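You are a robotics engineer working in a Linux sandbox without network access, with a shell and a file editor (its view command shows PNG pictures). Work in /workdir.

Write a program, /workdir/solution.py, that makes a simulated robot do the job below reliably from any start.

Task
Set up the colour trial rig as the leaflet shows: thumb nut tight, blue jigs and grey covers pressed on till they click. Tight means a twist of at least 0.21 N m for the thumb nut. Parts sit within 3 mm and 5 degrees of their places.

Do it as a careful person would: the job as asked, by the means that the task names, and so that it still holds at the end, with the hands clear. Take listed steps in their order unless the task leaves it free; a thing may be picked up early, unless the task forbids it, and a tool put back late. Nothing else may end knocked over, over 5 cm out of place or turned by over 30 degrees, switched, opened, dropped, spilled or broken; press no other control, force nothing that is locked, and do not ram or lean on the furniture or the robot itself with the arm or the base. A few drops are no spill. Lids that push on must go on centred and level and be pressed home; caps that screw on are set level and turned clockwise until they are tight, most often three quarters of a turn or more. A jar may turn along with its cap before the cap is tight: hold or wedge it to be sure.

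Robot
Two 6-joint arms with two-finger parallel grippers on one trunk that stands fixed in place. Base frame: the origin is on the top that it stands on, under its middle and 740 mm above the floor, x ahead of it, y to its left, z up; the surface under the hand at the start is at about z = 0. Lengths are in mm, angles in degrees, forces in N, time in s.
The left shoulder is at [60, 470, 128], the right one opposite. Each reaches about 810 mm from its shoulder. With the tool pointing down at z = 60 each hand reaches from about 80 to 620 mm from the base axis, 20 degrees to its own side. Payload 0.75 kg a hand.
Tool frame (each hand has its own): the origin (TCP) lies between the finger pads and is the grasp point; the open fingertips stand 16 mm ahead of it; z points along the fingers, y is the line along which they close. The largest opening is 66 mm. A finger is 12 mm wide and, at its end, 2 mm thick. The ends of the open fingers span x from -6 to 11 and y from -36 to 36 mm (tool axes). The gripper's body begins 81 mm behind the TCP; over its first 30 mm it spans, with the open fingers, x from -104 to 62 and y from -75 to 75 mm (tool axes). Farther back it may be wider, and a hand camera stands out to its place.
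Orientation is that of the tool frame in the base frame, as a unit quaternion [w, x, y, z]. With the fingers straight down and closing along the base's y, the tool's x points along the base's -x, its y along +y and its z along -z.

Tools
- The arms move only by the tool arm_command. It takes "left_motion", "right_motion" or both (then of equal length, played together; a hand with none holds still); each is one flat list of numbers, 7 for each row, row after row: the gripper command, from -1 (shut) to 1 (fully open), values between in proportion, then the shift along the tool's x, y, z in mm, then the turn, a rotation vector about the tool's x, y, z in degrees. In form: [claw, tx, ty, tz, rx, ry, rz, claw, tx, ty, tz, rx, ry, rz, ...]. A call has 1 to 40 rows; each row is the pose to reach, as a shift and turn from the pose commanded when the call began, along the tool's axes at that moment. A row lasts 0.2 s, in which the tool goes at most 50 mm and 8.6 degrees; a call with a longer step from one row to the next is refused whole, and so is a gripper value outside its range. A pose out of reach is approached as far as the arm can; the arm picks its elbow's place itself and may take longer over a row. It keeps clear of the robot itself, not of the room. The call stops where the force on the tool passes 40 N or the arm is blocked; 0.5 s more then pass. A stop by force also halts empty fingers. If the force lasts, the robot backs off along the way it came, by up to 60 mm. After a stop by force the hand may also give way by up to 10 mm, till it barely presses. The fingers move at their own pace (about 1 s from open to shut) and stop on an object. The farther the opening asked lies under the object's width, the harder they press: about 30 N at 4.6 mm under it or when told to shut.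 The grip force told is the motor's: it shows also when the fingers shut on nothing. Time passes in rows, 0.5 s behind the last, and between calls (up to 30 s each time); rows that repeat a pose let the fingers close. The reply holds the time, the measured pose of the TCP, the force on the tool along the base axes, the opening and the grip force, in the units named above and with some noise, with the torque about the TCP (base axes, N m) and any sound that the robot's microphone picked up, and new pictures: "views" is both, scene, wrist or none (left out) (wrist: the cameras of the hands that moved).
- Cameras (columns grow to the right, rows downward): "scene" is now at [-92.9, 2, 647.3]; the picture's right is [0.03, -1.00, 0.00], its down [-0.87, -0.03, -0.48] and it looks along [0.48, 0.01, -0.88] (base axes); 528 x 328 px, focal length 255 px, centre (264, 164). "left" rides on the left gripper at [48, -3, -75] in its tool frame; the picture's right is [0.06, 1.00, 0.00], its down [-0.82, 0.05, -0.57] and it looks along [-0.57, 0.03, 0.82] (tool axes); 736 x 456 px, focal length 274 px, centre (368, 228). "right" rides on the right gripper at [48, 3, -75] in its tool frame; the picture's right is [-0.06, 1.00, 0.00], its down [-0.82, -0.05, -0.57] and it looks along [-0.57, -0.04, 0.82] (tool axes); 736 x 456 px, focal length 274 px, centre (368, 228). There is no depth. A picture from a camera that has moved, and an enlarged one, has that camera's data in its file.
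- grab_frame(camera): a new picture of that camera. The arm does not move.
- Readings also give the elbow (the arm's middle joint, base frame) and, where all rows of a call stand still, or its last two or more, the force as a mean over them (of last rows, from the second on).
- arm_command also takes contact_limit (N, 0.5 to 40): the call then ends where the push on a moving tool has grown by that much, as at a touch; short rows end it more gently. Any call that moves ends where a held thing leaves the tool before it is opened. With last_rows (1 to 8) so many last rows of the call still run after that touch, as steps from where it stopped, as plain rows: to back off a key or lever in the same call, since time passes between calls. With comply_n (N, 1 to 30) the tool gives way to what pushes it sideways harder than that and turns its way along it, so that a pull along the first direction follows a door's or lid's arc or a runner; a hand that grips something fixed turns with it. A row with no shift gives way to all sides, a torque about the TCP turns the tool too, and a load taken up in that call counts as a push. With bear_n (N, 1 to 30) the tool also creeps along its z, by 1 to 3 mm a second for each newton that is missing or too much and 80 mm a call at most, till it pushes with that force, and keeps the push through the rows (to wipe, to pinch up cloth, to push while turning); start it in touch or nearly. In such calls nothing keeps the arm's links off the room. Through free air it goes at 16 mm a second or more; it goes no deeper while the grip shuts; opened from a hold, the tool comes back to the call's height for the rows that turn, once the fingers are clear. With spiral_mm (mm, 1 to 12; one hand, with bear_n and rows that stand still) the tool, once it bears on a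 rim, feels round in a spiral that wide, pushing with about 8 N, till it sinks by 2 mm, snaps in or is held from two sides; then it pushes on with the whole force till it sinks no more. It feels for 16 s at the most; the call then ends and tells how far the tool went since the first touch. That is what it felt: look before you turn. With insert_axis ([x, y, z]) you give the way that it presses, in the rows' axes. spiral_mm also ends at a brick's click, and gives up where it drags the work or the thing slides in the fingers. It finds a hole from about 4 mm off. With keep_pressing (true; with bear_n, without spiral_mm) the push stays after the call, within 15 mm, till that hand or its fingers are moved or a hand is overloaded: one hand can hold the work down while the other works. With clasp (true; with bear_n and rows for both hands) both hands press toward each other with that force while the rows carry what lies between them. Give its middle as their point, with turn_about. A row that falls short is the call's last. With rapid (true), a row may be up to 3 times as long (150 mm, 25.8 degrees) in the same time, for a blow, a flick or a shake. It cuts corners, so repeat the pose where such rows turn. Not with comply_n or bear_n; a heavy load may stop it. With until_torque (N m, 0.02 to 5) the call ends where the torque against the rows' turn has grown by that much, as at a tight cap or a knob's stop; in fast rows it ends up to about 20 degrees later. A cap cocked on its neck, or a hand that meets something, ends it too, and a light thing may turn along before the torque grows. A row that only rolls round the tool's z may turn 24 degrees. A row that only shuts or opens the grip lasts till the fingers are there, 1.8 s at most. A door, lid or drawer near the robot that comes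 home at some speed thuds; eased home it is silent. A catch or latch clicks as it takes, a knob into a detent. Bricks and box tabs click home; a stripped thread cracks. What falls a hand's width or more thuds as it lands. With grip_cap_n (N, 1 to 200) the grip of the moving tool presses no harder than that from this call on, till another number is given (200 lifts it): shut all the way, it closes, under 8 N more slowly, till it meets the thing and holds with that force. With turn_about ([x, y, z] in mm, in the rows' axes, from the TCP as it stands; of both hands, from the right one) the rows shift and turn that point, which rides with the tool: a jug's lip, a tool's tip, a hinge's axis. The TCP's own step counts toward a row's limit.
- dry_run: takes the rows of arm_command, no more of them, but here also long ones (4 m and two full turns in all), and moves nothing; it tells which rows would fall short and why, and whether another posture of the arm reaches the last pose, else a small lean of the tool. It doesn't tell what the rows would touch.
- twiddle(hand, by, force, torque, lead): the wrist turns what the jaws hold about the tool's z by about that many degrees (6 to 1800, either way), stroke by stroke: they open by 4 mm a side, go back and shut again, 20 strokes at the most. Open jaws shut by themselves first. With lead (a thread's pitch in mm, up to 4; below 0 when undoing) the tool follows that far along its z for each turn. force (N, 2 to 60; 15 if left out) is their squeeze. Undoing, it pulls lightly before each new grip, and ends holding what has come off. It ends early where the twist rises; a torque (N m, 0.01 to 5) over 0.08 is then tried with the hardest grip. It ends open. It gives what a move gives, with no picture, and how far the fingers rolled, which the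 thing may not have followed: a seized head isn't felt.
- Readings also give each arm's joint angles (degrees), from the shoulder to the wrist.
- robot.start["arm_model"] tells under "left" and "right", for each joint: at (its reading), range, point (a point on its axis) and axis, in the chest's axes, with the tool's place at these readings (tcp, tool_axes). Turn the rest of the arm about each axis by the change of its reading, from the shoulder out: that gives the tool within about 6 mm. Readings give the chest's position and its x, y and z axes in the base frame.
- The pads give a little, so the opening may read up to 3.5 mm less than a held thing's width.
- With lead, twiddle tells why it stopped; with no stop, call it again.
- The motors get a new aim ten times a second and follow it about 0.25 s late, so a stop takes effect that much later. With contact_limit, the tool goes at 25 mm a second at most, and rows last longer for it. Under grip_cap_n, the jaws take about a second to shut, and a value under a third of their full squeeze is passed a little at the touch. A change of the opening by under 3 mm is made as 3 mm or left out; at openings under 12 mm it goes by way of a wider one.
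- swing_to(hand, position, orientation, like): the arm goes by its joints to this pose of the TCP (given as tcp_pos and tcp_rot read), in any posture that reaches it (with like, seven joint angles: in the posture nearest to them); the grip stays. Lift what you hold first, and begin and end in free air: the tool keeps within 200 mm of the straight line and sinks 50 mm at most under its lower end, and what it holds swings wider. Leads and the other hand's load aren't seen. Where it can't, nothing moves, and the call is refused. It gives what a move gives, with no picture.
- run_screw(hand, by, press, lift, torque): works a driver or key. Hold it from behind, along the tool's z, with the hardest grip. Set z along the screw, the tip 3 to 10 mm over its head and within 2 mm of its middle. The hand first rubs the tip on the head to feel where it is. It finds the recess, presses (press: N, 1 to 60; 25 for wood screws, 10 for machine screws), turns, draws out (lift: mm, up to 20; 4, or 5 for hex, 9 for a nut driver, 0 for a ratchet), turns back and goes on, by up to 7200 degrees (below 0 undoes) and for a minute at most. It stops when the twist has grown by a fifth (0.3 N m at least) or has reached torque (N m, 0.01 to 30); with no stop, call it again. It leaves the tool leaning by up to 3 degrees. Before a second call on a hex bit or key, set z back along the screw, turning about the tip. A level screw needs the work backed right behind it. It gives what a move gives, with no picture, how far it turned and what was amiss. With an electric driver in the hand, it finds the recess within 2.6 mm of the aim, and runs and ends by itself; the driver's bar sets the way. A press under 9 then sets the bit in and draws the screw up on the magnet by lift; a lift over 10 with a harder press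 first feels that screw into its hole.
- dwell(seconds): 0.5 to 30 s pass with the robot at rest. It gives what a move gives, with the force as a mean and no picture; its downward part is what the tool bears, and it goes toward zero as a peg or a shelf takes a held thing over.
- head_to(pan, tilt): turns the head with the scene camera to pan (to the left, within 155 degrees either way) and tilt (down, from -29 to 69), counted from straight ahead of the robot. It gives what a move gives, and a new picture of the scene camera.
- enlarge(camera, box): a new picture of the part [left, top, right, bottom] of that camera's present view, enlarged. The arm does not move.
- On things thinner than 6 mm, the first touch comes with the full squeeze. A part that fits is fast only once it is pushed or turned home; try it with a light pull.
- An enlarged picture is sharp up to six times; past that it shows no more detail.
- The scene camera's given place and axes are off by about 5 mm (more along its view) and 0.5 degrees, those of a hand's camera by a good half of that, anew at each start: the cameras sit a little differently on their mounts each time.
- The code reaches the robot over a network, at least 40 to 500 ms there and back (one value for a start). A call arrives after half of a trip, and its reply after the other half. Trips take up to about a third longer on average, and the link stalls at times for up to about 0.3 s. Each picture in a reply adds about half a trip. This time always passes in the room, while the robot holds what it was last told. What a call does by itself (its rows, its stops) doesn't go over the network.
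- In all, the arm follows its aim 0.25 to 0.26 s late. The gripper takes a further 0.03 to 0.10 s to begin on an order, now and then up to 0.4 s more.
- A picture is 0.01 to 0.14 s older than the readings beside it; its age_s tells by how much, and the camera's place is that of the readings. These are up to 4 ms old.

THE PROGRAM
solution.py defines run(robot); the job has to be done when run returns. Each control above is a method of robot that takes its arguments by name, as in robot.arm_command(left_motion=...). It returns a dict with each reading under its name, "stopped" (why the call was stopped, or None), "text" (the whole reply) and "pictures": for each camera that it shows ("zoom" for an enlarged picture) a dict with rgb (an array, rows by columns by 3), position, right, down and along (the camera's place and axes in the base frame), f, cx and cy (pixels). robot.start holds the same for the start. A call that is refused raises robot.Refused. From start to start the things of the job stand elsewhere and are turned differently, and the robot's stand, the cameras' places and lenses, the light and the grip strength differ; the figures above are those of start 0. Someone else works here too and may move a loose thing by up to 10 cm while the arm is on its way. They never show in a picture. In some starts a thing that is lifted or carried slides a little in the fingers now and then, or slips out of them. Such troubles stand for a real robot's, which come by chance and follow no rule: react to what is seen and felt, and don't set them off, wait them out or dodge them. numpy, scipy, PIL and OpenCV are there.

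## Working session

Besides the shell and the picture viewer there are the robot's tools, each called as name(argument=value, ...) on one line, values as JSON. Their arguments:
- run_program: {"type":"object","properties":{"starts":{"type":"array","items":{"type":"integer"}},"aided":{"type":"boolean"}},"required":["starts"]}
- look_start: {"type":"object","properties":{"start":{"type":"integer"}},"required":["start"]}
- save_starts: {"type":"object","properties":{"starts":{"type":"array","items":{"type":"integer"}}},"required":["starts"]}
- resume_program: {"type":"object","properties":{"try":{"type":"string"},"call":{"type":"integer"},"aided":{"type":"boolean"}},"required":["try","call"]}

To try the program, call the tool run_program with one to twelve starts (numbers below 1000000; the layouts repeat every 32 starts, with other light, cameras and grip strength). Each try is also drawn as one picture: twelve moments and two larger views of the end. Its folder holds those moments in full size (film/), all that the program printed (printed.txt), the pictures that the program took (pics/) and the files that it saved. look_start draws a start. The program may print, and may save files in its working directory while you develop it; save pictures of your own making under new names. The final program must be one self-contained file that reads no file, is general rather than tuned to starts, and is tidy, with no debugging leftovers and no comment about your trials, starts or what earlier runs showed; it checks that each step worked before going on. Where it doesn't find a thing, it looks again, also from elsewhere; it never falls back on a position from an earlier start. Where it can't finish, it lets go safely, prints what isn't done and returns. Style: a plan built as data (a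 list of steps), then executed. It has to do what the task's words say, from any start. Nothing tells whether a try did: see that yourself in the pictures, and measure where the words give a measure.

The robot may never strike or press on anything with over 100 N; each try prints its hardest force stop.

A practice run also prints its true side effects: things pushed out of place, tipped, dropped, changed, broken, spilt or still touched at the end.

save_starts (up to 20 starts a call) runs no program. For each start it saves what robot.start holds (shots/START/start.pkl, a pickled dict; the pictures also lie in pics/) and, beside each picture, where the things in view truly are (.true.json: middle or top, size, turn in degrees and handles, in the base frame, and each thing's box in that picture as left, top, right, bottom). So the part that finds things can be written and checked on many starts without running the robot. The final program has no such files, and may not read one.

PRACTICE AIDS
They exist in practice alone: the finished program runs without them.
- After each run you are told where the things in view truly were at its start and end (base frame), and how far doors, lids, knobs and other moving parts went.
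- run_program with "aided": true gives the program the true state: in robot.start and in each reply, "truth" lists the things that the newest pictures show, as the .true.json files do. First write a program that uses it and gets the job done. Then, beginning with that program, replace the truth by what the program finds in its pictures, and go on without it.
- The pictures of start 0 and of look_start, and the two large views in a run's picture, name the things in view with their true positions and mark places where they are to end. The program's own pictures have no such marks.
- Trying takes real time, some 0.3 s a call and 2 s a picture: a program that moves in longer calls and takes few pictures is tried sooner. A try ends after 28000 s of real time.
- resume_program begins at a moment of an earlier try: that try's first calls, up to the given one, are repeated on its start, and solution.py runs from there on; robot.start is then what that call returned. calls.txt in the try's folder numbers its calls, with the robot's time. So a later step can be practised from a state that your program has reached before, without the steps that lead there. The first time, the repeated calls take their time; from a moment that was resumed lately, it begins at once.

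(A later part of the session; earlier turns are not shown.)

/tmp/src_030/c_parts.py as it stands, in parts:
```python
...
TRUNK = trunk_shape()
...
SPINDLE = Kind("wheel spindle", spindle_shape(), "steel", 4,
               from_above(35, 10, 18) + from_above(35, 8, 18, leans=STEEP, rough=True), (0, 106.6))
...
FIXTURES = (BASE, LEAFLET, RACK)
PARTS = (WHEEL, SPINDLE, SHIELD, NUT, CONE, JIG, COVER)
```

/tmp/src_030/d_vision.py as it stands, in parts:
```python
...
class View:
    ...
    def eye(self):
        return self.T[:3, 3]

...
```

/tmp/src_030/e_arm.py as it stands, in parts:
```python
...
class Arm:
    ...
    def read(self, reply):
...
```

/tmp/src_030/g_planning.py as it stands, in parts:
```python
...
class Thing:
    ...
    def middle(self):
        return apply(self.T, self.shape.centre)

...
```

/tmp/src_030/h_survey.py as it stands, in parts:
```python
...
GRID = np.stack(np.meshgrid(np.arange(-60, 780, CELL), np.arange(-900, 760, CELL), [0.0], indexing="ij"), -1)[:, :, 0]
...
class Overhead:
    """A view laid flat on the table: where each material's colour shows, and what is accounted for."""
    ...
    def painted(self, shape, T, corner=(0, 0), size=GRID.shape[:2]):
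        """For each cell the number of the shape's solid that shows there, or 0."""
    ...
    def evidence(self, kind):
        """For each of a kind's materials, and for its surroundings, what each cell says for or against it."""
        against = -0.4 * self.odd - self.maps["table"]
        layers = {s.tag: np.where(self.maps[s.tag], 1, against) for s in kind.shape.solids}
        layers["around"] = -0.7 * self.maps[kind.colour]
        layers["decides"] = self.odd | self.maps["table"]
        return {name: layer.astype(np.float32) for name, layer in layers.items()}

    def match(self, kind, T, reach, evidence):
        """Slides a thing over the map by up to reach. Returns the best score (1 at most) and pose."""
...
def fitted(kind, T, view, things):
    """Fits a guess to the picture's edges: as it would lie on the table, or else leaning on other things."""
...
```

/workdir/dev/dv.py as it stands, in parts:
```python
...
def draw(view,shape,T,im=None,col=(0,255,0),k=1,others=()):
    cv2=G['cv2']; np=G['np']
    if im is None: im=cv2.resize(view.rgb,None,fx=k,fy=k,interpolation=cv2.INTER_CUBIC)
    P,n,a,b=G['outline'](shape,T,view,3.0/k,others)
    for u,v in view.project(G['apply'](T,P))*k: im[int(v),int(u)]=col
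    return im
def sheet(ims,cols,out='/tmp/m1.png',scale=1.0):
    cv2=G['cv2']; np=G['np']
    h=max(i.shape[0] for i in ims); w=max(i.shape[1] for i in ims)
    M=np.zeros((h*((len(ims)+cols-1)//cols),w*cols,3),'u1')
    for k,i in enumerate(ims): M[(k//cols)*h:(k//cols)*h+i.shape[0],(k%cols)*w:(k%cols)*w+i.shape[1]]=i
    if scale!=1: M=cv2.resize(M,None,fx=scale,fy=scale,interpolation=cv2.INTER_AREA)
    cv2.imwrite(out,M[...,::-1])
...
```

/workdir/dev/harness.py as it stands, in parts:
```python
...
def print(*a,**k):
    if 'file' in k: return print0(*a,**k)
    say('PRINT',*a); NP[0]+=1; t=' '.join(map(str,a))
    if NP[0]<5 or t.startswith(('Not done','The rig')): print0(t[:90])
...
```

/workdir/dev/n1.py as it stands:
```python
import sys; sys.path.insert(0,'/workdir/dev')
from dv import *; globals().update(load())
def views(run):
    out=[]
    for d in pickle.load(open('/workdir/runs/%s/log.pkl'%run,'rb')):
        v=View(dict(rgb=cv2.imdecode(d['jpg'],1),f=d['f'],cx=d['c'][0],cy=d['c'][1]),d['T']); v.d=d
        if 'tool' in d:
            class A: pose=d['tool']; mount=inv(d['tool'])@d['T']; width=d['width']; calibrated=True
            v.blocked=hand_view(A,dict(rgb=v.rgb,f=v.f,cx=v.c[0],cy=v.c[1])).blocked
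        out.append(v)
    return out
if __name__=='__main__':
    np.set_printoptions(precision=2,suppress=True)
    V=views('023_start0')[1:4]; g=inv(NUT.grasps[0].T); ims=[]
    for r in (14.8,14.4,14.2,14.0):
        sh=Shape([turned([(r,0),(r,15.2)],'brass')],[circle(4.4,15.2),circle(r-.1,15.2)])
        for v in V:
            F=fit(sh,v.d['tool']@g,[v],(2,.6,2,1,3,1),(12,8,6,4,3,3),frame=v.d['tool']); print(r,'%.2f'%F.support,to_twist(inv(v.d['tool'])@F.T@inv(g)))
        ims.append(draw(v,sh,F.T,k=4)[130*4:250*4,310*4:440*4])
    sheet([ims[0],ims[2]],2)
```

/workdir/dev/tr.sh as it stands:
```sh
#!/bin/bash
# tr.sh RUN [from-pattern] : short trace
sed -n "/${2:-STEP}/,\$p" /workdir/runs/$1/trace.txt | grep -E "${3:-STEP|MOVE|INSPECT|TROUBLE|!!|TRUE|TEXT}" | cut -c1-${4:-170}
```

```bash
cd /workdir && cat > /tmp/a.py <<'E'
import sys; sys.path.insert(0,'/workdir/dev')
from n1 import *
np.set_printoptions(precision=2,suppress=True)
KINDS={k.name:k for k in PARTS+FIXTURES}
V=[v for v in views('030_start10') if v.d['call']==142][0]
V.screens=[(TRUNK,np.eye(4))]
things=[Thing(KINDS[n],T,m) for n,T,s,m,c in V.d['things']]
sp=[t for t in things if t.kind is SPINDLE and t.middle[1]>300][0]
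known=[t for t in things if t is not sp]
print(V.eye, V.T[:3,2])
flat=Overhead(V,known)
print(flat.match(SPINDLE,sp.T,8,flat.evidence(SPINDLE))[0])
r=fitted(SPINDLE,sp.T,V,known); print(r.support,r.count,r.T[:3,3],flat.match(SPINDLE,r.T,2,flat.evidence(SPINDLE))[0])
im=np.zeros(GRID.shape[:2]+(3,),'u1')
im[flat.open]=(60,60,60)
for tag,c in dict(table=(0,90,0),steel=(255,255,255),black=(0,0,200),cover=(200,150,200)).items(): im[flat.maps[tag]]=c
P=flat.painted(sp.shape,sp.T)>0
im[P&~(cv2.erode(P.astype('u1'),np.ones((3,3)))>0)]=(255,0,0)
sheet([cv2.resize(im[:250,480:800],None,fx=2,fy=2,interpolation=0),draw(V,sp.shape,r.T)],2)
E
python3 /tmp/a.py
```

```text
bash:  6946 Killed                     python3 /tmp/a.py
```

View /tmp/m1.png

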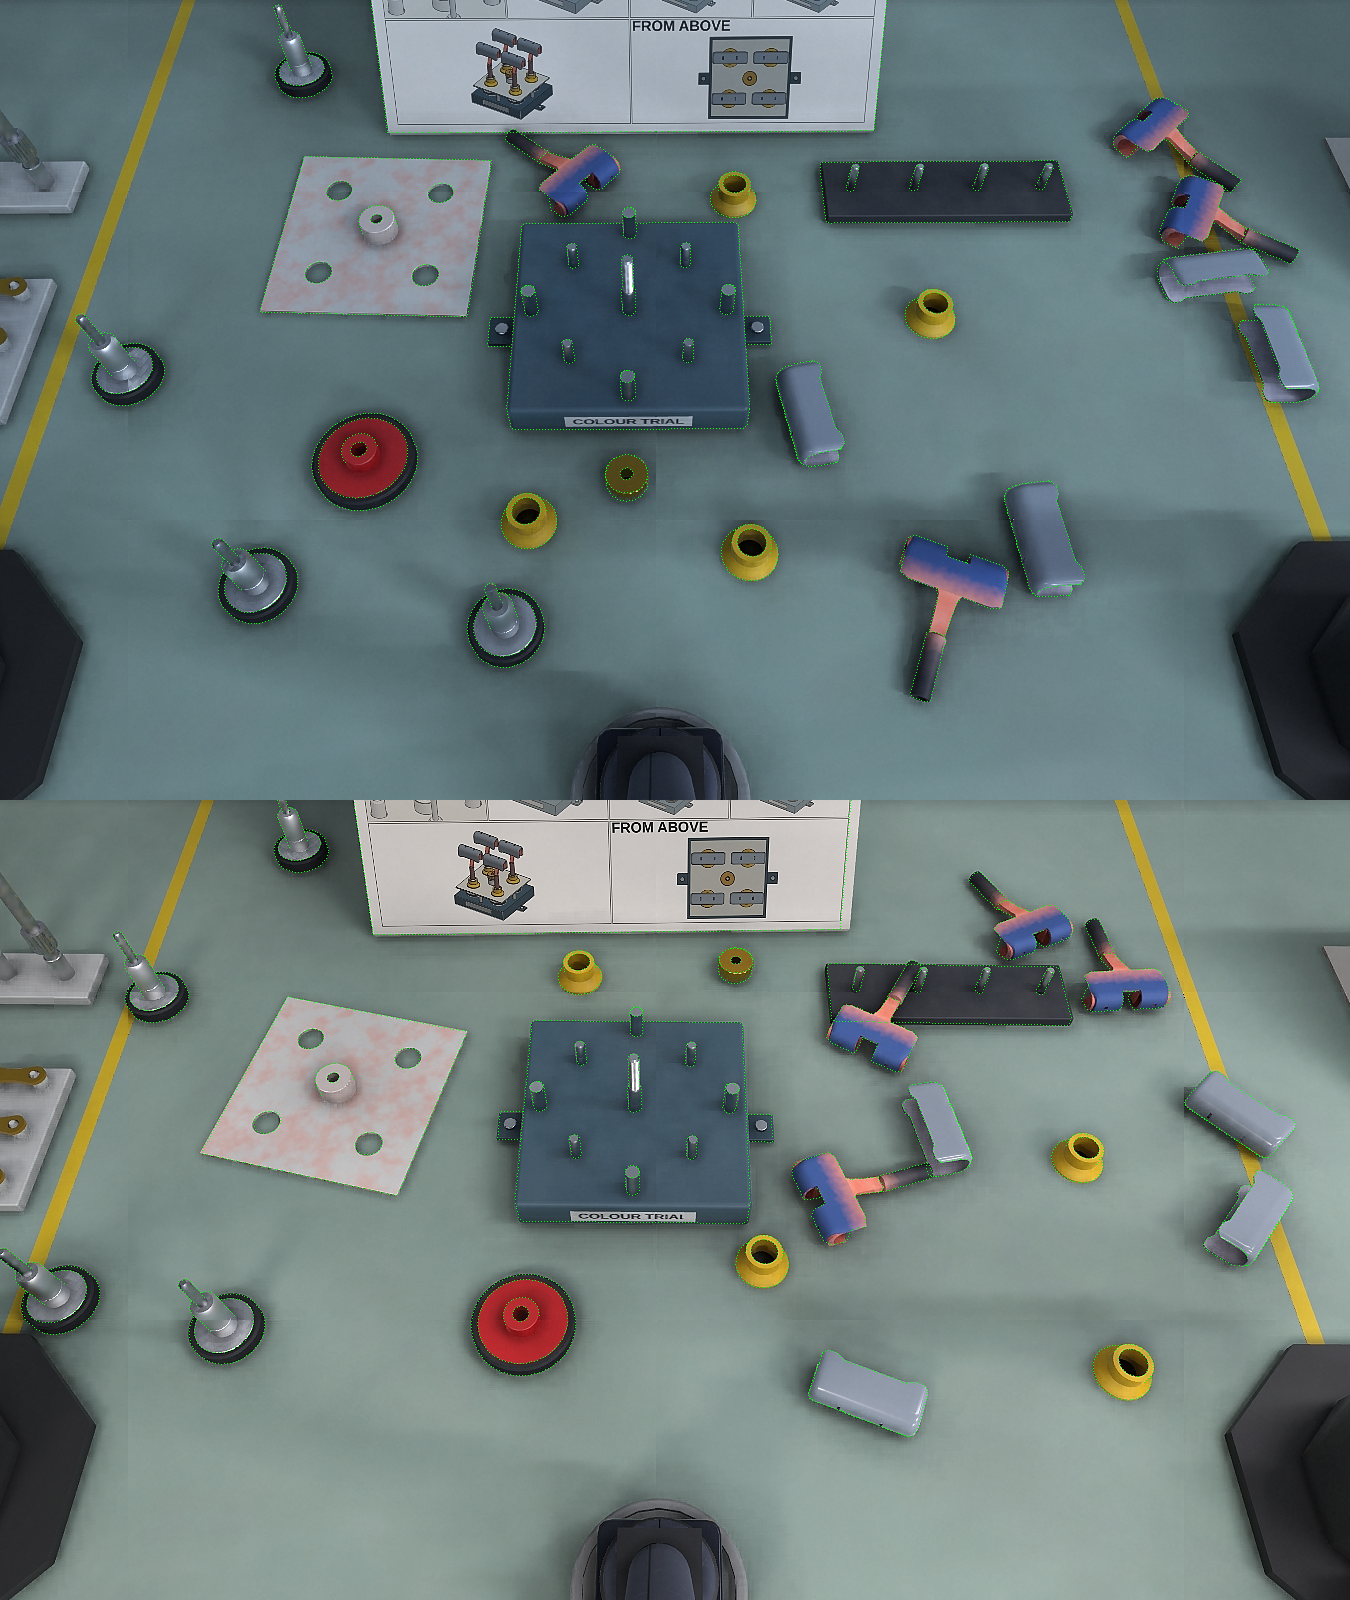

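```bash
cd /workdir && free -m && python3 - <<'E'
import re
s=open('dev/n1.py').read()
s=s.replace("def views(run):","def views(run,calls=None):").replace("""'rb')):
        v=""","""'rb')):
        if calls is not None and d['call'] not in calls: continue
        v=""")
s=s.replace("if __name__=='__main__':","""KINDS={k.name:k for k in PARTS+FIXTURES}
def things_of(d,seats=None):
    out=[]
    for n,T,seat,m,c in d['things']:
        t=Thing(KINDS[n],T,m); t.seen_close=c; out.append(t)
        if seat: t.seat=next((x for x in seats or [] if x.name==seat),seat)
    return out
def mapim(flat):
    im=np.zeros(GRID.shape[:2]+(3,),'u1'); im[flat.open]=(60,60,60)
    for tag,c in dict(table=(0,90,0),steel=(255,255,255),black=(0,0,200),cover=(200,150,200),jig=(255,120,0),yellow=(255,255,0)).items(): im[flat.maps[tag]]=c
    return im
np.set_printoptions(precision=2,suppress=True,linewidth=170)
if __name__=='__main__':""")
open('dev/n1.py','w').write(s)
E
sed -i "s/V=\[v for v in views('030_start10') if v.d\['call'\]==142\]\[0\]/V=views('030_start10',[142])[0]/" /tmp/a.py; python3 /tmp/a.py
```

```text
               total        used        free      shared  buff/cache   available
Mem:            3984         286        3783          13          78        3698
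Swap:              0           0           0
[212.32 393.34 132.09] [-0.77 -0.48 -0.42]
-0.106965944
0.30249831080436707 172 [122.12 336.01   0.05] -0.141502
```

View /tmp/m1.png

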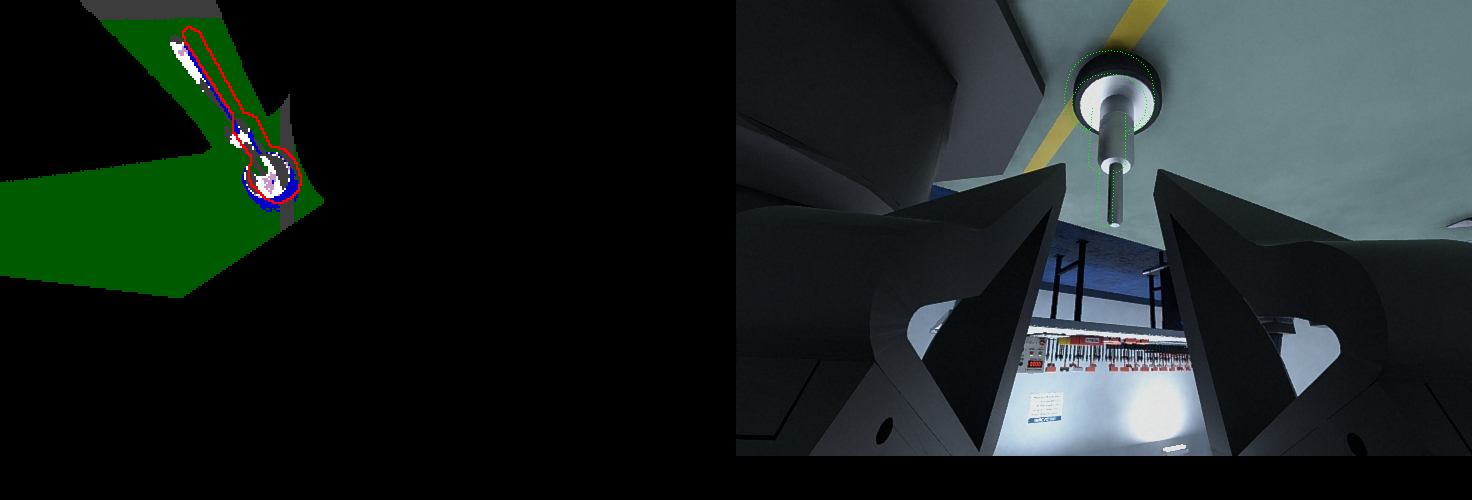

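```bash
cd /workdir && grep -E "^\[210\]  stock" runs/030_start11/trace.txt | tr ';' '\n' | tail -12; sed -n '/^\[126\] STEP/,/^\[151\] STEP/p' runs/030_start11/trace.txt | cut -c1-200; dev/tr.sh 030_start12 "STEP put_on far left cover" "STEP|MOVE|CARRY|INSPECT|TROUBLE|stock 0|stock 1\.|!!" 230 | head -120
```

```text
 jig 0.95 [270 191   9] t87 d0.0
 jig 0.95 [ 364 -201    9] t87 d0.0
 shield 0.94 [423 248  10] t0 d0.1
 cover 0.93 [ 192 -167   13] t90 d0.0
 cone 0.93 [177 -51  10] t0 d0.0
 jig 0.92 [ 572 -257    9] t87 d0.1
 jig 0.91 [ 461 -399    9] t87 d0.0
 cover 0.90 [ 365 -328   12] t90 d0.1
 nut 0.89 [174 232   8] t0 d0.0
 cover 0.87 [ 402 -477   13] t90 d0.1
 cover 0.87 [ 283 -267   13] t90 d0.1
 spindle 0.68 [246 458  15] t106 d0.0
[126] STEP put_on near left spindle cpu 45
[126] MOVE 0.2s wheel spindle [178. 336.  41.] left final cost 0.0 grasp 0 open 32 32 [ 49. -30. 143.  -0.  67.   4.] [60. 24. 77. -0. 78.  0.]
[127]   l n=19 to [179.8 334.5 101.3] err [0.3 0.7 2.5] 0.3deg F [0. 0. 3.] Mz 0.02 w 31.7 
[128]  stock 0.3s spindle 0.81 [178 337  41] t0 d0.6; nut 0.00 [174 232   8] t0 d0.0
[129]   l n=3 to [179.6 335.2  89.3] err [ 0.3 -0.7  0.3] 0.2deg F [-1. -1.  3.] Mz 0.00 w 31.7 
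[130]   l n=5 to [179.8 335.2  55.3] err [ 0.4  0.3 -0.1] 0.5deg F [1. 1. 3.] Mz 0.02 w 31.7 
[131]   l n=5 to [179.9 335.2  41.3] err [ 0.1  0.2 -0.7] 0.3deg F [-0.  0.  4.] Mz -0.02 w 31.7 
[132]   open 0.0 -> 16.8  33N moved [-0.7 -0.4 -0.2]
[133]  grip 0.97 n=160 change [-0.3 -0.2 -0.9 -0.  -0.1 -0. ]
[134]   l n=4 to [179.3 335.   55.5] err [-0.2 -0.1 -0.7] 0.7deg F [ 1. -1. -6.] Mz -0.05 w 16.8 
[135]    !! arm_command stopped in row 9 (left hand): the held thing left the tool; the commanded pose is now the measured one {'heard': 'thud', 'stopped in row 9 (left hand)': 'the held thing left th
[135]    TEXT clock: 293.7 | left joints allow a turn about the tool's z of: [170.0, -170.0] | heard: thud | stopped in row 9 (left hand): the held thing left the tool; the commanded pose is now the m
[135]   l n=19 to [298.4  61.7 117.1] err [-69.  188.6  55.3] 9.0deg F [ 0.  0. -0.] Mz -0.01 w 0.0 
[135] TROUBLE the left arm stopped: stopped in row 9 (left hand): the held thing left the tool; the commanded pose is now the measured one @ [('travel', 1493), ('sweep', 767), ('follow', 741), ('send'
[135] PRINT Could not put on the near left spindle: the left arm stopped: stopped in row 9 (left hand): the held thing left the tool; the commanded pose is now the measured one.
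[137]   l n=1 to [229.4 250.4 172.4] err [ 0. -0. -0.] 0.0deg F [1. 0. 0.] Mz 0.00 w 0.0 
[138]   l n=14 to [200. 520. 300.] err [ 0.3 -1.4 -1. ] 0.3deg F [ 1. -1. -3.] Mz -0.05 w 0.0 
[151]  stock 10.2s cone 0.99 [ 347 -146   10] t0 d0.0; cone 0.98 [507 -94  10] t0 d0.0; cone 0.98 [478 -25  11] t0 d0.0; jig 0.95 [270 191   9] t87 d0.0; jig 0.94 [ 364 -201    9] t87 d0.0; shield 0.9
[151] STEP put_on near left spindle cpu 57
[580] STEP put_on far left cover cpu 87
[580] MOVE 2.1s primed cover [ 260. -459.   13.] right to (152.9 -107.2 4.7 | tilt 22.0 yaw -30.0) cost 9.1 grasp 9 open 40.58320137979413 40.58320137979413 [ 45. -38. 158. -35.  58.   6.] [ 72.  37.  79.   7. 102. -79.]
[580] CARRY primed cover right grasp 9 (273.6 -467.8 12.6 | tilt 90.0 yaw -123.2) to (152.9 -107.2 4.7 | tilt 22.0 yaw -30.0)
[582]  stock 1.0s cover 0.88 [ 260 -458   13] t90 d0.7; cover 0.77 [ 295 -544   12] t90 d1.0
[584]    !! arm_command None {} OOR
[584] TROUBLE the right arm stopped: out of reach @ [('close_in', 1727), ('glide', 756), ('follow', 741), ('send', 690)]
[600]  stock 1.4s cover 0.94 [  84 -233   13] t90 d0.0; cover 0.92 [ 295 -544   12] t90 d0.0; cover 0.86 [ 260 -458   13] t90 d0.0; cover 0.85 [ 367 -244   12] t90 d0.0
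[600] STEP put_on far left cover cpu 93
[600] MOVE 1.8s primed cover [ 260. -458.   13.] right to (152.9 -107.2 4.7 | tilt 22.0 yaw -30.0) cost 10.6 grasp 9 open 40.58320137979413 40.58320137979413 [ 45. -38. 158. -35.  59.   7.] [ 72.  37.  79.   7. 102. -79.]
[600] CARRY primed cover right grasp 9 (273.5 -467.1 12.6 | tilt 90.0 yaw -123.3) to (152.9 -107.2 4.7 | tilt 22.0 yaw -30.0)
[602]  stock 0.7s cover 0.90 [ 260 -459   13] t90 d0.1; cover 0.78 [ 295 -545   12] t90 d0.7
[604]    !! arm_command None {} OOR
[604] TROUBLE the right arm stopped: out of reach @ [('close_in', 1727), ('glide', 756), ('follow', 741), ('send', 690)]
[620]  stock 1.6s cover 0.94 [  84 -233   13] t90 d0.0; cover 0.93 [ 295 -545   12] t90 d0.0; cover 0.86 [ 260 -459   13] t90 d0.0; cover 0.84 [ 367 -244   12] t90 d0.0
[620] STEP put_on far left cover cpu 98
[620] MOVE 2.0s primed cover [ 260. -459.   13.] right to (152.9 -107.2 4.7 | tilt 22.0 yaw -30.0) cost 12.1 grasp 9 open 40.58320137979413 40.58320137979413 [ 45. -37. 158. -35.  59.   7.] [ 72.  37.  79.   7. 102. -79.]
[620] CARRY primed cover right grasp 9 (273.5 -467.2 12.6 | tilt 90.0 yaw -123.5) to (152.9 -107.2 4.7 | tilt 22.0 yaw -30.0)
[622]  stock 0.8s cover 0.91 [ 260 -458   13] t90 d0.2; cover 0.79 [ 296 -545   11] t90 d0.6
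[624]    !! arm_command None {} OOR
[624] TROUBLE the right arm stopped: out of reach @ [('close_in', 1727), ('glide', 756), ('follow', 741), ('send', 690)]
[640]  stock 1.5s cover 0.94 [  84 -233   13] t90 d0.0; cover 0.93 [ 296 -545   11] t90 d0.0; cover 0.87 [ 260 -458   13] t90 d0.0; cover 0.84 [ 367 -244   12] t90 d0.0
[640] STEP put_on far left cover cpu 103
[640] MOVE 2.0s primed cover [ 260. -458.   13.] right to (152.9 -107.2 4.7 | tilt 22.0 yaw -30.0) cost 13.6 grasp 9 open 40.58320137979413 40.58320137979413 [ 45. -37. 158. -35.  59.   7.] [ 72.  37.  79.   7. 102. -79.]
[640] CARRY primed cover right grasp 9 (273.5 -466.9 12.5 | tilt 90.0 yaw -123.3) to (152.9 -107.2 4.7 | tilt 22.0 yaw -30.0)
[642]  stock 0.8s cover 0.89 [ 260 -459   13] t90 d0.2; cover 0.82 [ 296 -545   11] t91 d0.6
[644]    !! arm_command None {} OOR
[644] TROUBLE the right arm stopped: out of reach @ [('close_in', 1727), ('glide', 756), ('follow', 741), ('send', 690)]
[660]  stock 1.5s cover 0.94 [  84 -233   13] t90 d0.0; cover 0.93 [ 296 -545   11] t91 d0.0; cover 0.87 [ 260 -459   13] t90 d0.0; cover 0.84 [ 367 -244   12] t90 d0.0
[660] STEP put_on far left cover cpu 108
[660] MOVE 190.1s primed cover [  84. -233.   13.] right to (157.8 -165.9 12.6 | tilt 90.0 yaw -150.0) cost 13.1 grasp 45 open 42.4 42.4 [ 85. -15. 136.  -0.  59.  -8.] [ 74.   7. 121.  -0.  52.  44.]
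[660] CARRY primed cover right grasp 45 (99.3 -232.6 12.5 | tilt 90.1 yaw -86.8) to (157.8 -165.9 12.6 | tilt 90.0 yaw -150.0)
[662]  stock 0.5s cover 0.95 [  84 -234   13] t90 d0.9
[675]  stock 0.5s cover 0.89 [ 150 -153   13] t90 d0.7
[675] MOVE 3.1s primed cover [ 150. -153.   13.] right to (150.0 -146.4 4.7 | tilt 22.0 yaw 0.0) cost 7.0 grasp 9 open 40.58320137979413 40.58320137979413 [ 87.  22.  94. -16.  89.  61.] [ 79.  30.  91.  -7.  96. -99.]
[675] CARRY primed cover right grasp 9 (157.7 -166.6 12.7 | tilt 89.9 yaw -149.8) to (150.0 -146.4 4.7 | tilt 22.0 yaw 0.0)
[677]  stock 0.5s cover 0.88 [ 150 -153   13] t90 d0.2
[690]  stock 0.6s cover 0.68 [ 149 -143   16] t0 d10.4
[690] MOVE 0.2s primed cover [ 149. -143.   16.] right final cost 3.2 grasp 4 open 39.2 39.2 [ 90.   1. 119. -23.  61. 101.] [ 48.  26.  56.  13.  83. -41.]
[692]  stock 0.5s cover 0.86 [ 148 -142   15] t0 d0.9
[709] INSPECT far left cover h -0.3 yaw -90.2 [([381.0, -38.0, 169.0], 90.0, 0)]
[709] STEP press_home far left cover cpu 308
[716]    !! arm_command None {'heard': 'snap'} 
[719] STEP turn_round far left cover cpu 309
[720] INSPECT far left cover h -1.3 yaw -89.7 [([381.0, -38.0, 168.0], 90.0, 0)]
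[720] STEP put_on near left cover cpu 309
[720] MOVE 155.4s primed cover [ 260. -459.   13.] right to (276.4 -380.1 12.6 | tilt 90.0 yaw 120.0) cost 14.8 grasp 45 open 42.4 42.4 [  4. -22. 142.  -0.  60. -53.] [ 22.  -6. 138.  -0.  48.  82.]
[720] CARRY primed cover right grasp 45 (273.5 -467.2 12.6 | tilt 90.0 yaw -123.5) to (276.4 -380.1 12.6 | tilt 90.0 yaw 120.0)
[722]  stock 0.9s cover 0.90 [ 261 -459   13] t90 d0.5; cover 0.89 [ 295 -545   11] t91 d1.7
[735]  stock 0.7s cover 0.80 [ 289 -371   13] t90 d1.5
[735] MOVE 1.7s primed cover [ 289. -371.   13.] right to (295.9 -372.3 4.7 | tilt 22.0 yaw -90.0) cost 7.6 grasp 9 open 40.58320137979413 40.58320137979413 [ 25.  14. 107.  -2.  89.  86.] [ 15.  18. 113.   9.  87. -78.]
[735] CARRY primed cover right grasp 9 (275.7 -379.1 12.7 | tilt 89.9 yaw 120.0) to (295.9 -372.3 4.7 | tilt 22.0 yaw -90.0)
[737]  stock 0.6s cover 0.81 [ 290 -372   13] t90 d1.3
[750]  stock 0.5s cover 0.74 [ 297 -371   16] t0 d8.2
[750] MOVE 0.1s primed cover [ 297. -371.   16.] right final cost 1.1 grasp 0 open 39.2 39.2 [ 23. -12. 131.   0.  61. -67.] [ 61.  30.  47.   0. 103. -28.]
[752]  stock 0.5s cover 0.87 [ 298 -371   15] t0 d0.8
[771] INSPECT near left cover h 0.8 yaw -90.3 []
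[771] STEP press_home near left cover cpu 472
[779]    !! arm_command None {'heard': 'snap'} 
[782] STEP turn_round near left cover cpu 472
[783] INSPECT near left cover h -1.3 yaw -90.3 []
[783] STEP put_on far right cover cpu 473
[783] MOVE 101.2s primed cover [ 367. -244.   12.] right to (157.8 -125.9 12.6 | tilt 90.0 yaw -150.0) cost 15.2 grasp 55 open 42.4 42.4 [ 37.   6. 103.  -0.  71.  24.] [ 77.  12. 114.  -0.  54.  47.]
[783] CARRY primed cover right grasp 55 (370.9 -259.6 12.3 | tilt 90.2 yaw -167.2) to (157.8 -125.9 12.6 | tilt 90.0 yaw -150.0)
[785]  stock 0.5s cover 0.92 [ 367 -245   12] t90 d0.8
[800]  stock 0.5s cover 0.91 [ 152 -113   13] t90 d1.3
[800] MOVE 2.4s primed cover [ 152. -113.   13.] right to (150.0 -106.4 4.7 | tilt 22.0 yaw 0.0) cost 6.9 grasp 9 open 40.58320137979413 40.58320137979413 [ 87.  29.  83. -16.  94.  59.] [ 80.  37.  79.  -6. 102. -99.]
[800] CARRY primed cover right grasp 9 (159.4 -126.7 12.7 | tilt 89.9 yaw -149.8) to (150.0 -106.4 4.7 | tilt 22.0 yaw 0.0)
[802]  stock 0.6s cover 0.88 [ 151 -113   13] t90 d0.5
[815]  stock 0.6s cover 0.66 [ 149 -104   16] t0 d9.3
[815] MOVE 0.1s primed cover [ 149. -104.   16.] right final cost 0.5 grasp 0 open 39.2 39.2 [ 76.   9. 106.   0.  65.  76.] [ 47.  24.  57.   0.  99. -43.]
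[817]  stock 0.5s cover 0.87 [ 149 -103   15] t0 d0.9
[834] INSPECT far right cover h -0.4 yaw -89.3 [([381.0, -122.0, 169.0], 91.0, 0)]
[834] STEP press_home far right cover cpu 584
[841]    !! arm_command None {'heard': 'snap'} 
[844] STEP turn_round far right cover cpu 584
[845] INSPECT far right cover h -1.2 yaw -89.3 [([380.0, -123.0, 168.0], 91.0, 0)]
[845] STEP put_on near right cover cpu 585
[845] MOVE 50.3s primed cover [ 295. -545.   11.] right to (256.4 -384.5 12.6 | tilt 90.0 yaw 60.0) cost 17.0 grasp 11 open 39.12274802365904 39.12274802365904 [-21.  10. 112.   3.  84. -34.] [ 22.   6. 126.  -1.  73. -40.]
[845] CARRY primed cover right grasp 11 (292.1 -529.2 11.6 | tilt 90.9 yaw 9.0) to (256.4 -384.5 12.6 | tilt 90.0 yaw 60.0)
[847]  stock 0.3s cover 0.92 [ 294 -544   11] t91 d0.8
[860]  stock 0.4s cover 0.66 [ 275 -395   13] t90 d4.5
[860] MOVE 0.9s primed cover [ 275. -395.   13.] right to (150.0 -146.4 4.7 | tilt 22.0 yaw 0.0) cost 7.8 grasp 8 open 40.58320137979413 40.58320137979413 [  1.   5. 119.  15.  82. -64.] [78. 30. 91. -7. 96. 80.]
[860] CARRY primed cover right grasp 8 (261.3 -387.0 12.5 | tilt 90.0 yaw 60.0) to (150.0 -146.4 4.7 | tilt 22.0 yaw 0.0)
[862]  stock 0.4s cover 0.71 [ 275 -395   15] t0 d2.9
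[862] MOVE 0.0s primed cover [ 275. -395.   15.] right final cost 0.2 grasp 0 open 39.2 39.2 [ 19. -18. 136.   0.  61. -40.] [ 56.  12.  75.   0.  93. -34.]
[864]  stock 0.4s cover 0.75 [ 275 -395   13] t90 d2.9
[864] MOVE 1.1s primed cover [ 275. -395.   13.] right to (150.0 -146.4 4.7 | tilt 22.0 yaw 0.0) cost 7.8 grasp 8 open 40.58320137979413 40.58320137979413 [  1.   5. 119.  15.  82. -64.] [78. 30. 91. -7. 96. 80.]
[864] CARRY primed cover right grasp 8 (261.3 -386.7 12.6 | tilt 90.0 yaw 59.8) to (150.0 -146.4 4.7 | tilt 22.0 yaw 0.0)
[866]  stock 0.5s cover 0.71 [ 274 -395   15] t0 d2.9
[866] MOVE 0.0s primed cover [ 274. -395.   15.] right final cost 0.2 grasp 0 open 39.2 39.2 [ 19. -18. 136.   0.  61. -40.] [ 56.  12.  75.   0.  93. -34.]
[868]  stock 0.6s cover 0.76 [ 275 -395   13] t90 d2.9
[868] MOVE 1.2s primed cover [ 275. -395.   13.] right to (150.0 -146.4 4.7 | tilt 22.0 yaw 0.0) cost 7.8 grasp 8 open 40.58320137979413 40.58320137979413 [  1.   5. 119.  15.  82. -64.] [78. 30. 91. -7. 96. 80.]
[868] CARRY primed cover right grasp 8 (261.5 -387.0 12.6 | tilt 90.0 yaw 59.8) to (150.0 -146.4 4.7 | tilt 22.0 yaw 0.0)
[870]  stock 0.6s cover 0.72 [ 274 -395   15] t0 d2.9
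[870] MOVE 0.0s primed cover [ 274. -395.   15.] right final cost 0.2 grasp 0 open 39.2 39.2 [ 19. -18. 136.   0.  61. -40.] [ 56.  12.  75.   0.  93. -34.]
[872]  stock 0.6s cover 0.76 [ 275 -395   13] t90 d2.9
[872] MOVE 1.1s primed cover [ 275. -395.   13.] right to (150.0 -146.4 4.7 | tilt 22.0 yaw 0.0) cost 7.8 grasp 8 open 40.58320137979413 40.58320137979413 [  1.   5. 119.  15.  82. -64.] [78. 30. 91. -7. 96. 80.]
[872] CARRY primed cover right grasp 8 (261.4 -386.9 12.6 | tilt 90.0 yaw 59.8) to (150.0 -146.4 4.7 | tilt 22.0 yaw 0.0)
[874]  stock 0.6s cover 0.71 [ 275 -395   15] t0 d2.9
[874] MOVE 0.0s primed cover [ 275. -395.   15.] right final cost 0.2 grasp 0 open 39.2 39.2 [ 19. -18. 136.   0.  61. -41.] [ 56.  12.  75.   0.  93. -34.]
[876]  stock 0.6s cover 0.76 [ 275 -395   13] t90 d2.8
[876] MOVE 1.0s primed cover [ 275. -395.   13.] right to (150.0 -146.4 4.7 | tilt 22.0 yaw 0.0) cost 7.8 grasp 8 open 40.58320137979413 40.58320137979413 [  1.   5. 119.  15.  82. -64.] [78. 30. 91. -7. 96. 80.]
[876] CARRY primed cover right grasp 8 (261.2 -387.1 12.6 | tilt 90.0 yaw 59.9) to (150.0 -146.4 4.7 | tilt 22.0 yaw 0.0)
[878]  stock 0.6s cover 0.72 [ 275 -395   15] t0 d2.9
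[878] MOVE 0.0s primed cover [ 275. -395.   15.] right final cost 0.2 grasp 0 open 39.2 39.2 [ 19. -18. 136.   0.  61. -40.] [ 56.  12.  75.   0.  93. -34.]
[880]  stock 0.6s cover 0.76 [ 275 -395   13] t90 d2.9
[880] MOVE 1.2s primed cover [ 275. -395.   13.] right to (150.0 -146.4 4.7 | tilt 22.0 yaw 0.0) cost 7.8 grasp 8 open 40.58320137979413 40.58320137979413 [  1.   5. 119.  15.  82. -64.] [78. 30. 91. -7. 96. 80.]
[880] CARRY primed cover right grasp 8 (261.6 -387.0 12.6 | tilt 90.1 yaw 59.8) to (150.0 -146.4 4.7 | tilt 22.0 yaw 0.0)
[882]  stock 0.6s cover 0.72 [ 275 -395   15] t0 d2.9
[882] TROUBLE no primed cover could be taken up @ [('put_on', 1980), ('fetch', 1820)]
[898]  stock 0.6s cover 0.71 [ 275 -395   15] t0 d0.0
[898] STEP put_on near right cover cpu 651
[898] MOVE 0.0s primed cover [ 275. -395.   15.] right final cost 0.2 grasp 0 open 39.2 39.2 [ 19. -18. 136.   0.  61. -40.] [ 56.  12.  75.   0.  93. -34.]
[900]  stock 0.4s cover 0.76 [ 275 -395   13] t90 d2.8
[900] MOVE 0.6s primed cover [ 275. -395.   13.] right to (150.0 -146.4 4.7 | tilt 22.0 yaw 0.0) cost 7.8 grasp 8 open 40.58320137979413 40.58320137979413 [  1.   5. 119.  15.  82. -64.] [78. 30. 91. -7. 96. 80.]
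[900] CARRY primed cover right grasp 8 (261.3 -387.1 12.6 | tilt 90.0 yaw 59.8) to (150.0 -146.4 4.7 | tilt 22.0 yaw 0.0)
[902]  stock 0.6s cover 0.71 [ 275 -395   15] t0 d2.8
[902] MOVE 0.0s primed cover [ 275. -395.   15.] right final cost 0.2 grasp 0 open 39.2 39.2 [ 19. -18. 136.   0.  61. -41.] [ 56.  12.  75.   0.  93. -34.]
[904]  stock 0.3s cover 0.76 [ 275 -395   13] t90 d2.9
[904] MOVE 0.9s primed cover [ 275. -395.   13.] right to (150.0 -146.4 4.7 | tilt 22.0 yaw 0.0) cost 7.8 grasp 8 open 40.58320137979413 40.58320137979413 [  1.   5. 119.  15.  82. -64.] [78. 30. 91. -7. 96. 80.]
```

View /workdir/runs/030_start11/v_0210_stock.jpg

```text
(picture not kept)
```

```bash
cd /workdir && grep -h -B2 -A1 "OOR" runs/030_start12/trace.txt | cut -c1-170 | head -14; grep -h -B2 -A1 "OOR" runs/030_start13/trace.txt | cut -c1-170 | head -60; sed -n '143p;584p' runs/030_start12/calls.txt | cut -c1-600; grep -n "TEXT" runs/030_start12/trace.txt | head -3 | cut -c1-400
```

```text
[141]   l n=3 to [152.4 336.4  84.9] err [ 0.1 -0.4 -0.4] 0.3deg F [ 1. -0.  4.] Mz -0.15 w 31.5 
[142]   l n=5 to [140.3 324.5  55.5] err [ 0.  -0.3  0.9] 0.4deg F [1. 0. 4.] Mz -0.16 w 31.5 
[143]    !! arm_command None {} OOR
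[143]   l n=5 to [135.3 319.6  43.3] err [ 4.1  4.  10.8] 0.3deg F [1. 1. 3.] Mz -0.09 w 31.5 
--
[582]  stock 1.0s cover 0.88 [ 260 -458   13] t90 d0.7; cover 0.77 [ 295 -544   12] t90 d1.0
[583]   r n=3 to [ 235.8 -439.6   68.4] err [ 0.1 -0.1  0.2] 0.4deg F [0. 1. 4.] Mz -0.09 w 40.0 
[584]    !! arm_command None {} OOR
[584]   r n=5 to [ 250.  -448.9   38.9] err [-9.7  5.9 18.8] 0.3deg F [-1.  2.  3.] Mz -0.17 w 40.0 
--
[602]  stock 0.7s cover 0.90 [ 260 -459   13] t90 d0.1; cover 0.78 [ 295 -545   12] t90 d0.7
[603]   r n=3 to [ 235.9 -439.6   68.4] err [0.1 0.2 0.7] 0.2deg F [-0.  1.  3.] Mz -0.17 w 40.0 
[604]    !! arm_command None {} OOR
[604]   r n=5 to [ 250.  -449.    38.9] err [-9.1  5.5 18.9] 0.4deg F [-0.  0.  3.] Mz -0.16 w 40.0 
[467]  stock 0.6s jig 0.89 [ 250 -516    9] t87 d4.7
[468]   r n=3 to [ 245.8 -510.9   62.1] err [ 0.4 -0.9  0.4] 0.1deg F [ 0. -0.  4.] Mz -0.13 w 26.7 
[469]    !! arm_command None {} OOR
[469]   r n=5 to [ 254.9 -521.6   31.2] err [-2.8  4.9  9.9] 0.1deg F [-0.  2.  4.] Mz -0.08 w 26.7 
--
[487]  stock 0.5s jig 0.94 [ 250 -515    9] t87 d0.8
[488]   r n=3 to [ 211.8 -469.9  135.2] err [-0.5 -0.5 -0.6] 0.3deg F [-1.  1.  4.] Mz -0.12 w 26.7 
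[489]    !! arm_command None {} OOR
[489]   r n=13 to [ 253.8 -519.    29.4] err [-11.1  13.1  28.5] 0.3deg F [0. 2. 4.] Mz -0.12 w 26.7 
--
[553]   r n=3 to [ 250.  -516.2   65.1] err [-0.6 -0.3 -0.2] 0.3deg F [1. 0. 3.] Mz -0.04 w 26.7 
[554]   r n=5 to [ 256.6 -523.9   32.7] err [ 0.8 -0.5 -0. ] 0.2deg F [1. 0. 3.] Mz -0.08 w 26.7 
[555]    !! arm_command None {} OOR
[555]   r n=5 to [ 259.3 -527.1   19.3] err [-0.5  0.7  3.3] 0.2deg F [1. 1. 3.] Mz -0.07 w 26.7 
--
[742] CARRY primed cover right grasp 8 (141.3 -79.5 12.7 | tilt 89.9 yaw 150.3) to (147.1 -61.8 4.7 | tilt 22.0 yaw 30.0)
[743]   l n=33 to [200. 520. 300.] err [1.6 0.8 1.8] 0.5deg F [3. 1. 3.] Mz 0.08 w 41.9 
[744]    !! arm_command None {} OOR
[744]   r n=28 to [165.5 -32.8  79. ] err [ 15.  -12.2  84.1] 3.8deg F [ -4. -11.  -2.] Mz 0.01 w 39.5 
--
[760] MOVE 3.0s primed cover [149. -66.  13.] right to (147.1 -61.8 4.7 | tilt 22.0 yaw 30.0) cost 6.7 grasp 8 open 40.58320137979413 40.58320137979413 [ 73.  45.  54.   
[760] CARRY primed cover right grasp 8 (141.3 -79.5 12.7 | tilt 89.9 yaw 150.3) to (147.1 -61.8 4.7 | tilt 22.0 yaw 30.0)
[761]    !! arm_command None {} OOR
[761]   r n=28 to [165.5 -32.8  79. ] err [ 9.4 -8.  79.4] 2.4deg F [ -3. -12.  -2.] Mz 0.00 w 39.5 
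--
[777] MOVE 3.0s primed cover [149. -66.  13.] right to (147.1 -61.8 4.7 | tilt 22.0 yaw 30.0) cost 6.7 grasp 8 open 40.58320137979413 40.58320137979413 [ 73.  45.  54.   
[777] CARRY primed cover right grasp 8 (141.3 -79.5 12.7 | tilt 89.9 yaw 150.3) to (147.1 -61.8 4.7 | tilt 22.0 yaw 30.0)
[778]    !! arm_command None {} OOR
[778]   r n=28 to [165.5 -32.8  79. ] err [ 16.5 -10.2  81.4] 3.9deg F [ -4. -11.  -4.] Mz -0.01 w 39.5 
--
[794] MOVE 3.1s primed cover [149. -66.  13.] right to (147.1 -61.8 4.7 | tilt 22.0 yaw 30.0) cost 6.7 grasp 8 open 40.58320137979413 40.58320137979413 [ 73.  45.  54.   
[794] CARRY primed cover right grasp 8 (141.3 -79.5 12.7 | tilt 89.9 yaw 150.3) to (147.1 -61.8 4.7 | tilt 22.0 yaw 30.0)
[795]    !! arm_command None {} OOR
[795]   r n=28 to [165.5 -32.8  79. ] err [ 16.9 -12.4  83.8] 4.1deg F [-4. -9. -2.] Mz 0.03 w 39.5 
--
[977]  stock 0.5s cover 0.93 [ 117 -337   12] t90 d3.2
[978]   r n=4 to [ 113.8 -335.4  111.2] err [-0.1 -0.4 -1.4] 0.2deg F [ 0.  1. -4.] Mz 0.00 w 42.6 
[979]    !! arm_command None {} OOR
[979]   r n=9 to [ 114.3 -335.7   32.2] err [-0.  -0.3 37.1] 0.2deg F [-0. -0.  3.] Mz -0.01 w 42.6 
--
[997]  stock 0.6s cover 0.93 [ 117 -336   13] t90 d1.1
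[998]   r n=4 to [ 116.9 -338.5   96.5] err [ 0.6 -0.1 -0.8] 0.7deg F [-0.  1.  2.] Mz 0.02 w 42.6 
[999]    !! arm_command None {} OOR
[999]   r n=8 to [ 116.9 -338.5   32.5] err [ 0.8 -0.4 38.5] 0.3deg F [0. 1. 3.] Mz 0.01 w 42.6 
--
[1017]  stock 0.6s cover 0.90 [ 117 -337   13] t90 d1.1
[1018]   r n=3 to [ 107.7 -324.4   66.6] err [0.  0.2 0.6] 0.1deg F [-0. -0.  4.] Mz 0.04 w 42.6 
[1019]    !! arm_command None {} OOR
[1019]   r n=5 to [ 107.7 -324.4   32.6] err [0.4 0.4 9.7] 0.4deg F [0. 0. 4.] Mz -0.01 w 42.6 
143 350.9 s arm_command
584 1371.9 s arm_command
```

```bash
cd /workdir && grep -E "MOVE" runs/030_start13/trace.txt | cut -c1-230 | sed -n '17,60p'; grep -E "MOVE" runs/030_start12/trace.txt | sed -n '4,6p' | cut -c1-230
```

```text
[505] MOVE 0.8s trial jig [ 243. -303.    9.] right final cost 6.2 grasp 3 open 26.3 26.3 [ 70. -20. 150. -42.  47. -81.] [ 80.  38.  59. -53. 102. 107.]
[550] MOVE 0.4s trial jig [ 250. -515.    9.] right final cost 7.0 grasp 7 open 26.3 26.3 [   2.  -32.  151.  -18.   51. -118.] [  25.   38.   70.   64.  103. -114.]
[571] MOVE 0.3s trial jig [ 572. -382.    9.] right final cost 6.3 grasp 7 open 26.3 26.3 [ 11.  59.  25.  -4. 114. -13.] [  25.   38.   70.   64.  103. -114.]
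[573] MOVE 0.4s trial jig [ 577. -384.    8.] right final cost 7.4 grasp 23 open 26.3 26.3 [ 11.  57.  28.  -4. 112. -14.] [  25.   38.   70.   64.  103. -115.]
[575] MOVE 16.9s trial jig [ 585. -382.    9.] right to (186.7 -291.8 6.3 | tilt 87.4 yaw 120.0) cost 9.3 grasp 27 open 26.3 26.3 [  9.  34.  68.   1.  75. -15.] [ 52.  -7. 138.  -1.  46.  23.]
[591] MOVE 0.5s trial jig [ 233. -264.    9.] right final cost 4.1 grasp 3 open 26.3 26.3 [ 44.  16. 107.   7.  88.  12.] [  27.   33.   68.   53.   99. -110.]
[640] MOVE 10.1s trial jig [ 250. -516.    9.] right to (186.7 -241.9 6.3 | tilt 87.4 yaw 60.0) cost 9.9 grasp 24 open 26.3 26.3 [-17. -18. 138.   2.  62.  32.] [ 56.  -4. 135.  -3.  49. -92.]
[656] MOVE 0.6s trial jig [ 229. -267.    8.] right final cost 4.6 grasp 1 open 26.3 26.3 [ 24.   8. 123.  30.  76.  39.] [ 38.  -4. 119.  57.  47. -87.]
[703] MOVE 2.6s primed cover [ 369. -358.   12.] right to (335.9 -366.9 4.7 | tilt 22.0 yaw -90.0) cost 8.9 grasp 9 open 40.58320137979413 40.58320137979413 [ 40. -12. 139. -38.  41.  -9.] [ 15.  24. 101.   9.  92. -78.]
[705] MOVE 168.4s primed cover [183. -64.  12.] right to (150.0 -82.5 12.6 | tilt 90.0 yaw 180.0) cost 12.7 grasp 45 open 42.4 42.4 [ 73.  19.  94.  -0.  67. -20.] [ 77.  21. 100.  -0.  59.  77.]
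[720] MOVE 3.6s primed cover [150. -68.  12.] right to (147.1 -61.8 4.7 | tilt 22.0 yaw 30.0) cost 7.0 grasp 8 open 40.58320137979413 40.58320137979413 [  80.   45.   54.   -5.  111. -100.] [ 87.  42.  69. -20. 101.  59.]
[722] MOVE 176.7s primed cover [150. -68.  12.] left to (142.2 -80.4 12.6 | tilt 90.0 yaw 150.0) cost 12.5 grasp 45 open 42.4 42.4 [80. 43. 53. -0. 84. 81.] [80. 45. 58. -0. 77. 50.]
[742] MOVE 2.9s primed cover [149. -66.  13.] right to (147.1 -61.8 4.7 | tilt 22.0 yaw 30.0) cost 6.7 grasp 8 open 40.58320137979413 40.58320137979413 [ 73.  45.  54.   7. 110. -76.] [ 87.  42.  69. -20. 101.  59.]
[760] MOVE 3.0s primed cover [149. -66.  13.] right to (147.1 -61.8 4.7 | tilt 22.0 yaw 30.0) cost 6.7 grasp 8 open 40.58320137979413 40.58320137979413 [ 73.  45.  54.   7. 110. -76.] [ 87.  42.  69. -20. 101.  59.]
[777] MOVE 3.0s primed cover [149. -66.  13.] right to (147.1 -61.8 4.7 | tilt 22.0 yaw 30.0) cost 6.7 grasp 8 open 40.58320137979413 40.58320137979413 [ 73.  45.  54.   7. 110. -76.] [ 87.  42.  69. -20. 101.  59.]
[794] MOVE 3.1s primed cover [149. -66.  13.] right to (147.1 -61.8 4.7 | tilt 22.0 yaw 30.0) cost 6.7 grasp 8 open 40.58320137979413 40.58320137979413 [ 73.  45.  54.   7. 110. -76.] [ 87.  42.  69. -20. 101.  59.]
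[811] MOVE 3.1s primed cover [149. -66.  13.] right to (147.1 -61.8 4.7 | tilt 22.0 yaw 30.0) cost 6.7 grasp 8 open 40.58320137979413 40.58320137979413 [ 73.  45.  54.   7. 110. -76.] [ 87.  42.  69. -20. 101.  59.]
[828] MOVE 0.3s primed cover [148. -63.  15.] right final cost 3.3 grasp 4 open 39.2 39.2 [ 88.   8. 110. -22.  53.  70.] [ 48.  29.  51.  14.  85. -42.]
[860] MOVE 1.5s primed cover [ 375. -239.   13.] right to (150.0 -101.0 4.7 | tilt 22.0 yaw 0.0) cost 7.9 grasp 8 open 40.58320137979413 40.58320137979413 [ 16.  11. 111.  34.  62. -17.] [ 79.  39.  75.  -7. 104.  80.]
[878] MOVE 0.1s primed cover [ 149. -103.   16.] right final cost 1.6 grasp 0 open 39.2 39.2 [ 76.  10. 105.  -0.  65.  76.] [ 61.  33.  43.   0. 105. -30.]
[911] MOVE 91.0s primed cover [ 370. -360.   12.] right to (217.8 -280.4 12.6 | tilt 90.0 yaw -150.0) cost 14.2 grasp 45 open 42.4 42.4 [ 20.   2. 117.   0.  61. -56.] [ 53.  -5. 136.  -0.  49.  23.]
[926] MOVE 1.3s primed cover [ 211. -268.   13.] right to (215.9 -266.9 4.7 | tilt 22.0 yaw -90.0) cost 7.5 grasp 9 open 40.58320137979413 40.58320137979413 [ 75.   6. 119. -21.  79.  53.] [ 36.   4. 109.  21.  99. -57.]
[941] MOVE 0.0s primed cover [ 216. -267.   16.] right final cost 0.5 grasp 0 open 39.2 39.2 [ 53. -11. 130.  -0.  61. -38.] [ 47.  27.  52.   0. 101. -43.]
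[975] MOVE 36.4s primed cover [ 117. -334.   12.] right to (177.8 -240.4 12.6 | tilt 90.0 yaw -150.0) cost 14.2 grasp 45 open 42.4 42.4 [ 68. -34. 150.  -0.  64. -52.] [ 65.  -2. 133.  -0.  49.  35.]
[995] MOVE 36.0s primed cover [ 117. -337.   12.] right to (156.4 -219.0 12.6 | tilt 90.0 yaw 60.0) cost 15.0 grasp 40 open 42.4 42.4 [ 67. -39. 144.  -0.  76. 127.] [ 65.  -2. 133.  -0.  49.   5.]
[1015] MOVE 46.5s primed cover [ 117. -336.   13.] right to (177.8 -240.4 12.6 | tilt 90.0 yaw -150.0) cost 15.2 grasp 65 open 42.4 42.4 [ 71. -32. 149.   0.  63. -49.] [ 64.  -0. 131.  -0.  49.  34.]
[1035] MOVE 37.7s primed cover [ 117. -337.   13.] right to (165.7 -106.9 12.6 | tilt 90.0 yaw -90.0) cost 15.6 grasp 46 open 42.4 42.4 [ 87. -17. 141. -11.  73. -28.] [ 78.  27.  93.  -4.  80. -10.]
[1050] MOVE 1.3s primed cover [ 150. -106.   13.] right to (150.0 -101.0 4.7 | tilt 22.0 yaw 0.0) cost 7.2 grasp 9 open 40.58320137979413 40.58320137979413 [ 97.  12. 110. -33.  66.  23.] [  80.   39.   75.   -7.  104. -100.]
[1065] MOVE 0.1s primed cover [ 150. -102.   15.] right final cost 0.4 grasp 0 open 39.2 39.2 [ 75.  10. 104.   0.  66.  75.] [ 56.  14.  72.   0.  94. -36.]
[119] MOVE 0.4s wheel spindle [278. 246.  40.] left final cost 6.5 grasp 6 open 32 32 [ 19. -17. 135.  34.  57. -88.] [62. 54. 30. -0. 67.  1.]
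[138] MOVE 0.2s wheel spindle [133. 320.  40.] left final cost 4.4 grasp 6 open 32 32 [  19.  -26.  147.   28.   75. -127.] [70. 41. 54. -5. 56. 11.]
[159] MOVE 0.2s wheel spindle [134. 318.  41.] left final cost 4.4 grasp 5 open 32 32 [ 62.  -1. 124.   1.  87.   2.] [  72.   42.   52.  -15.   60. -149.]
```

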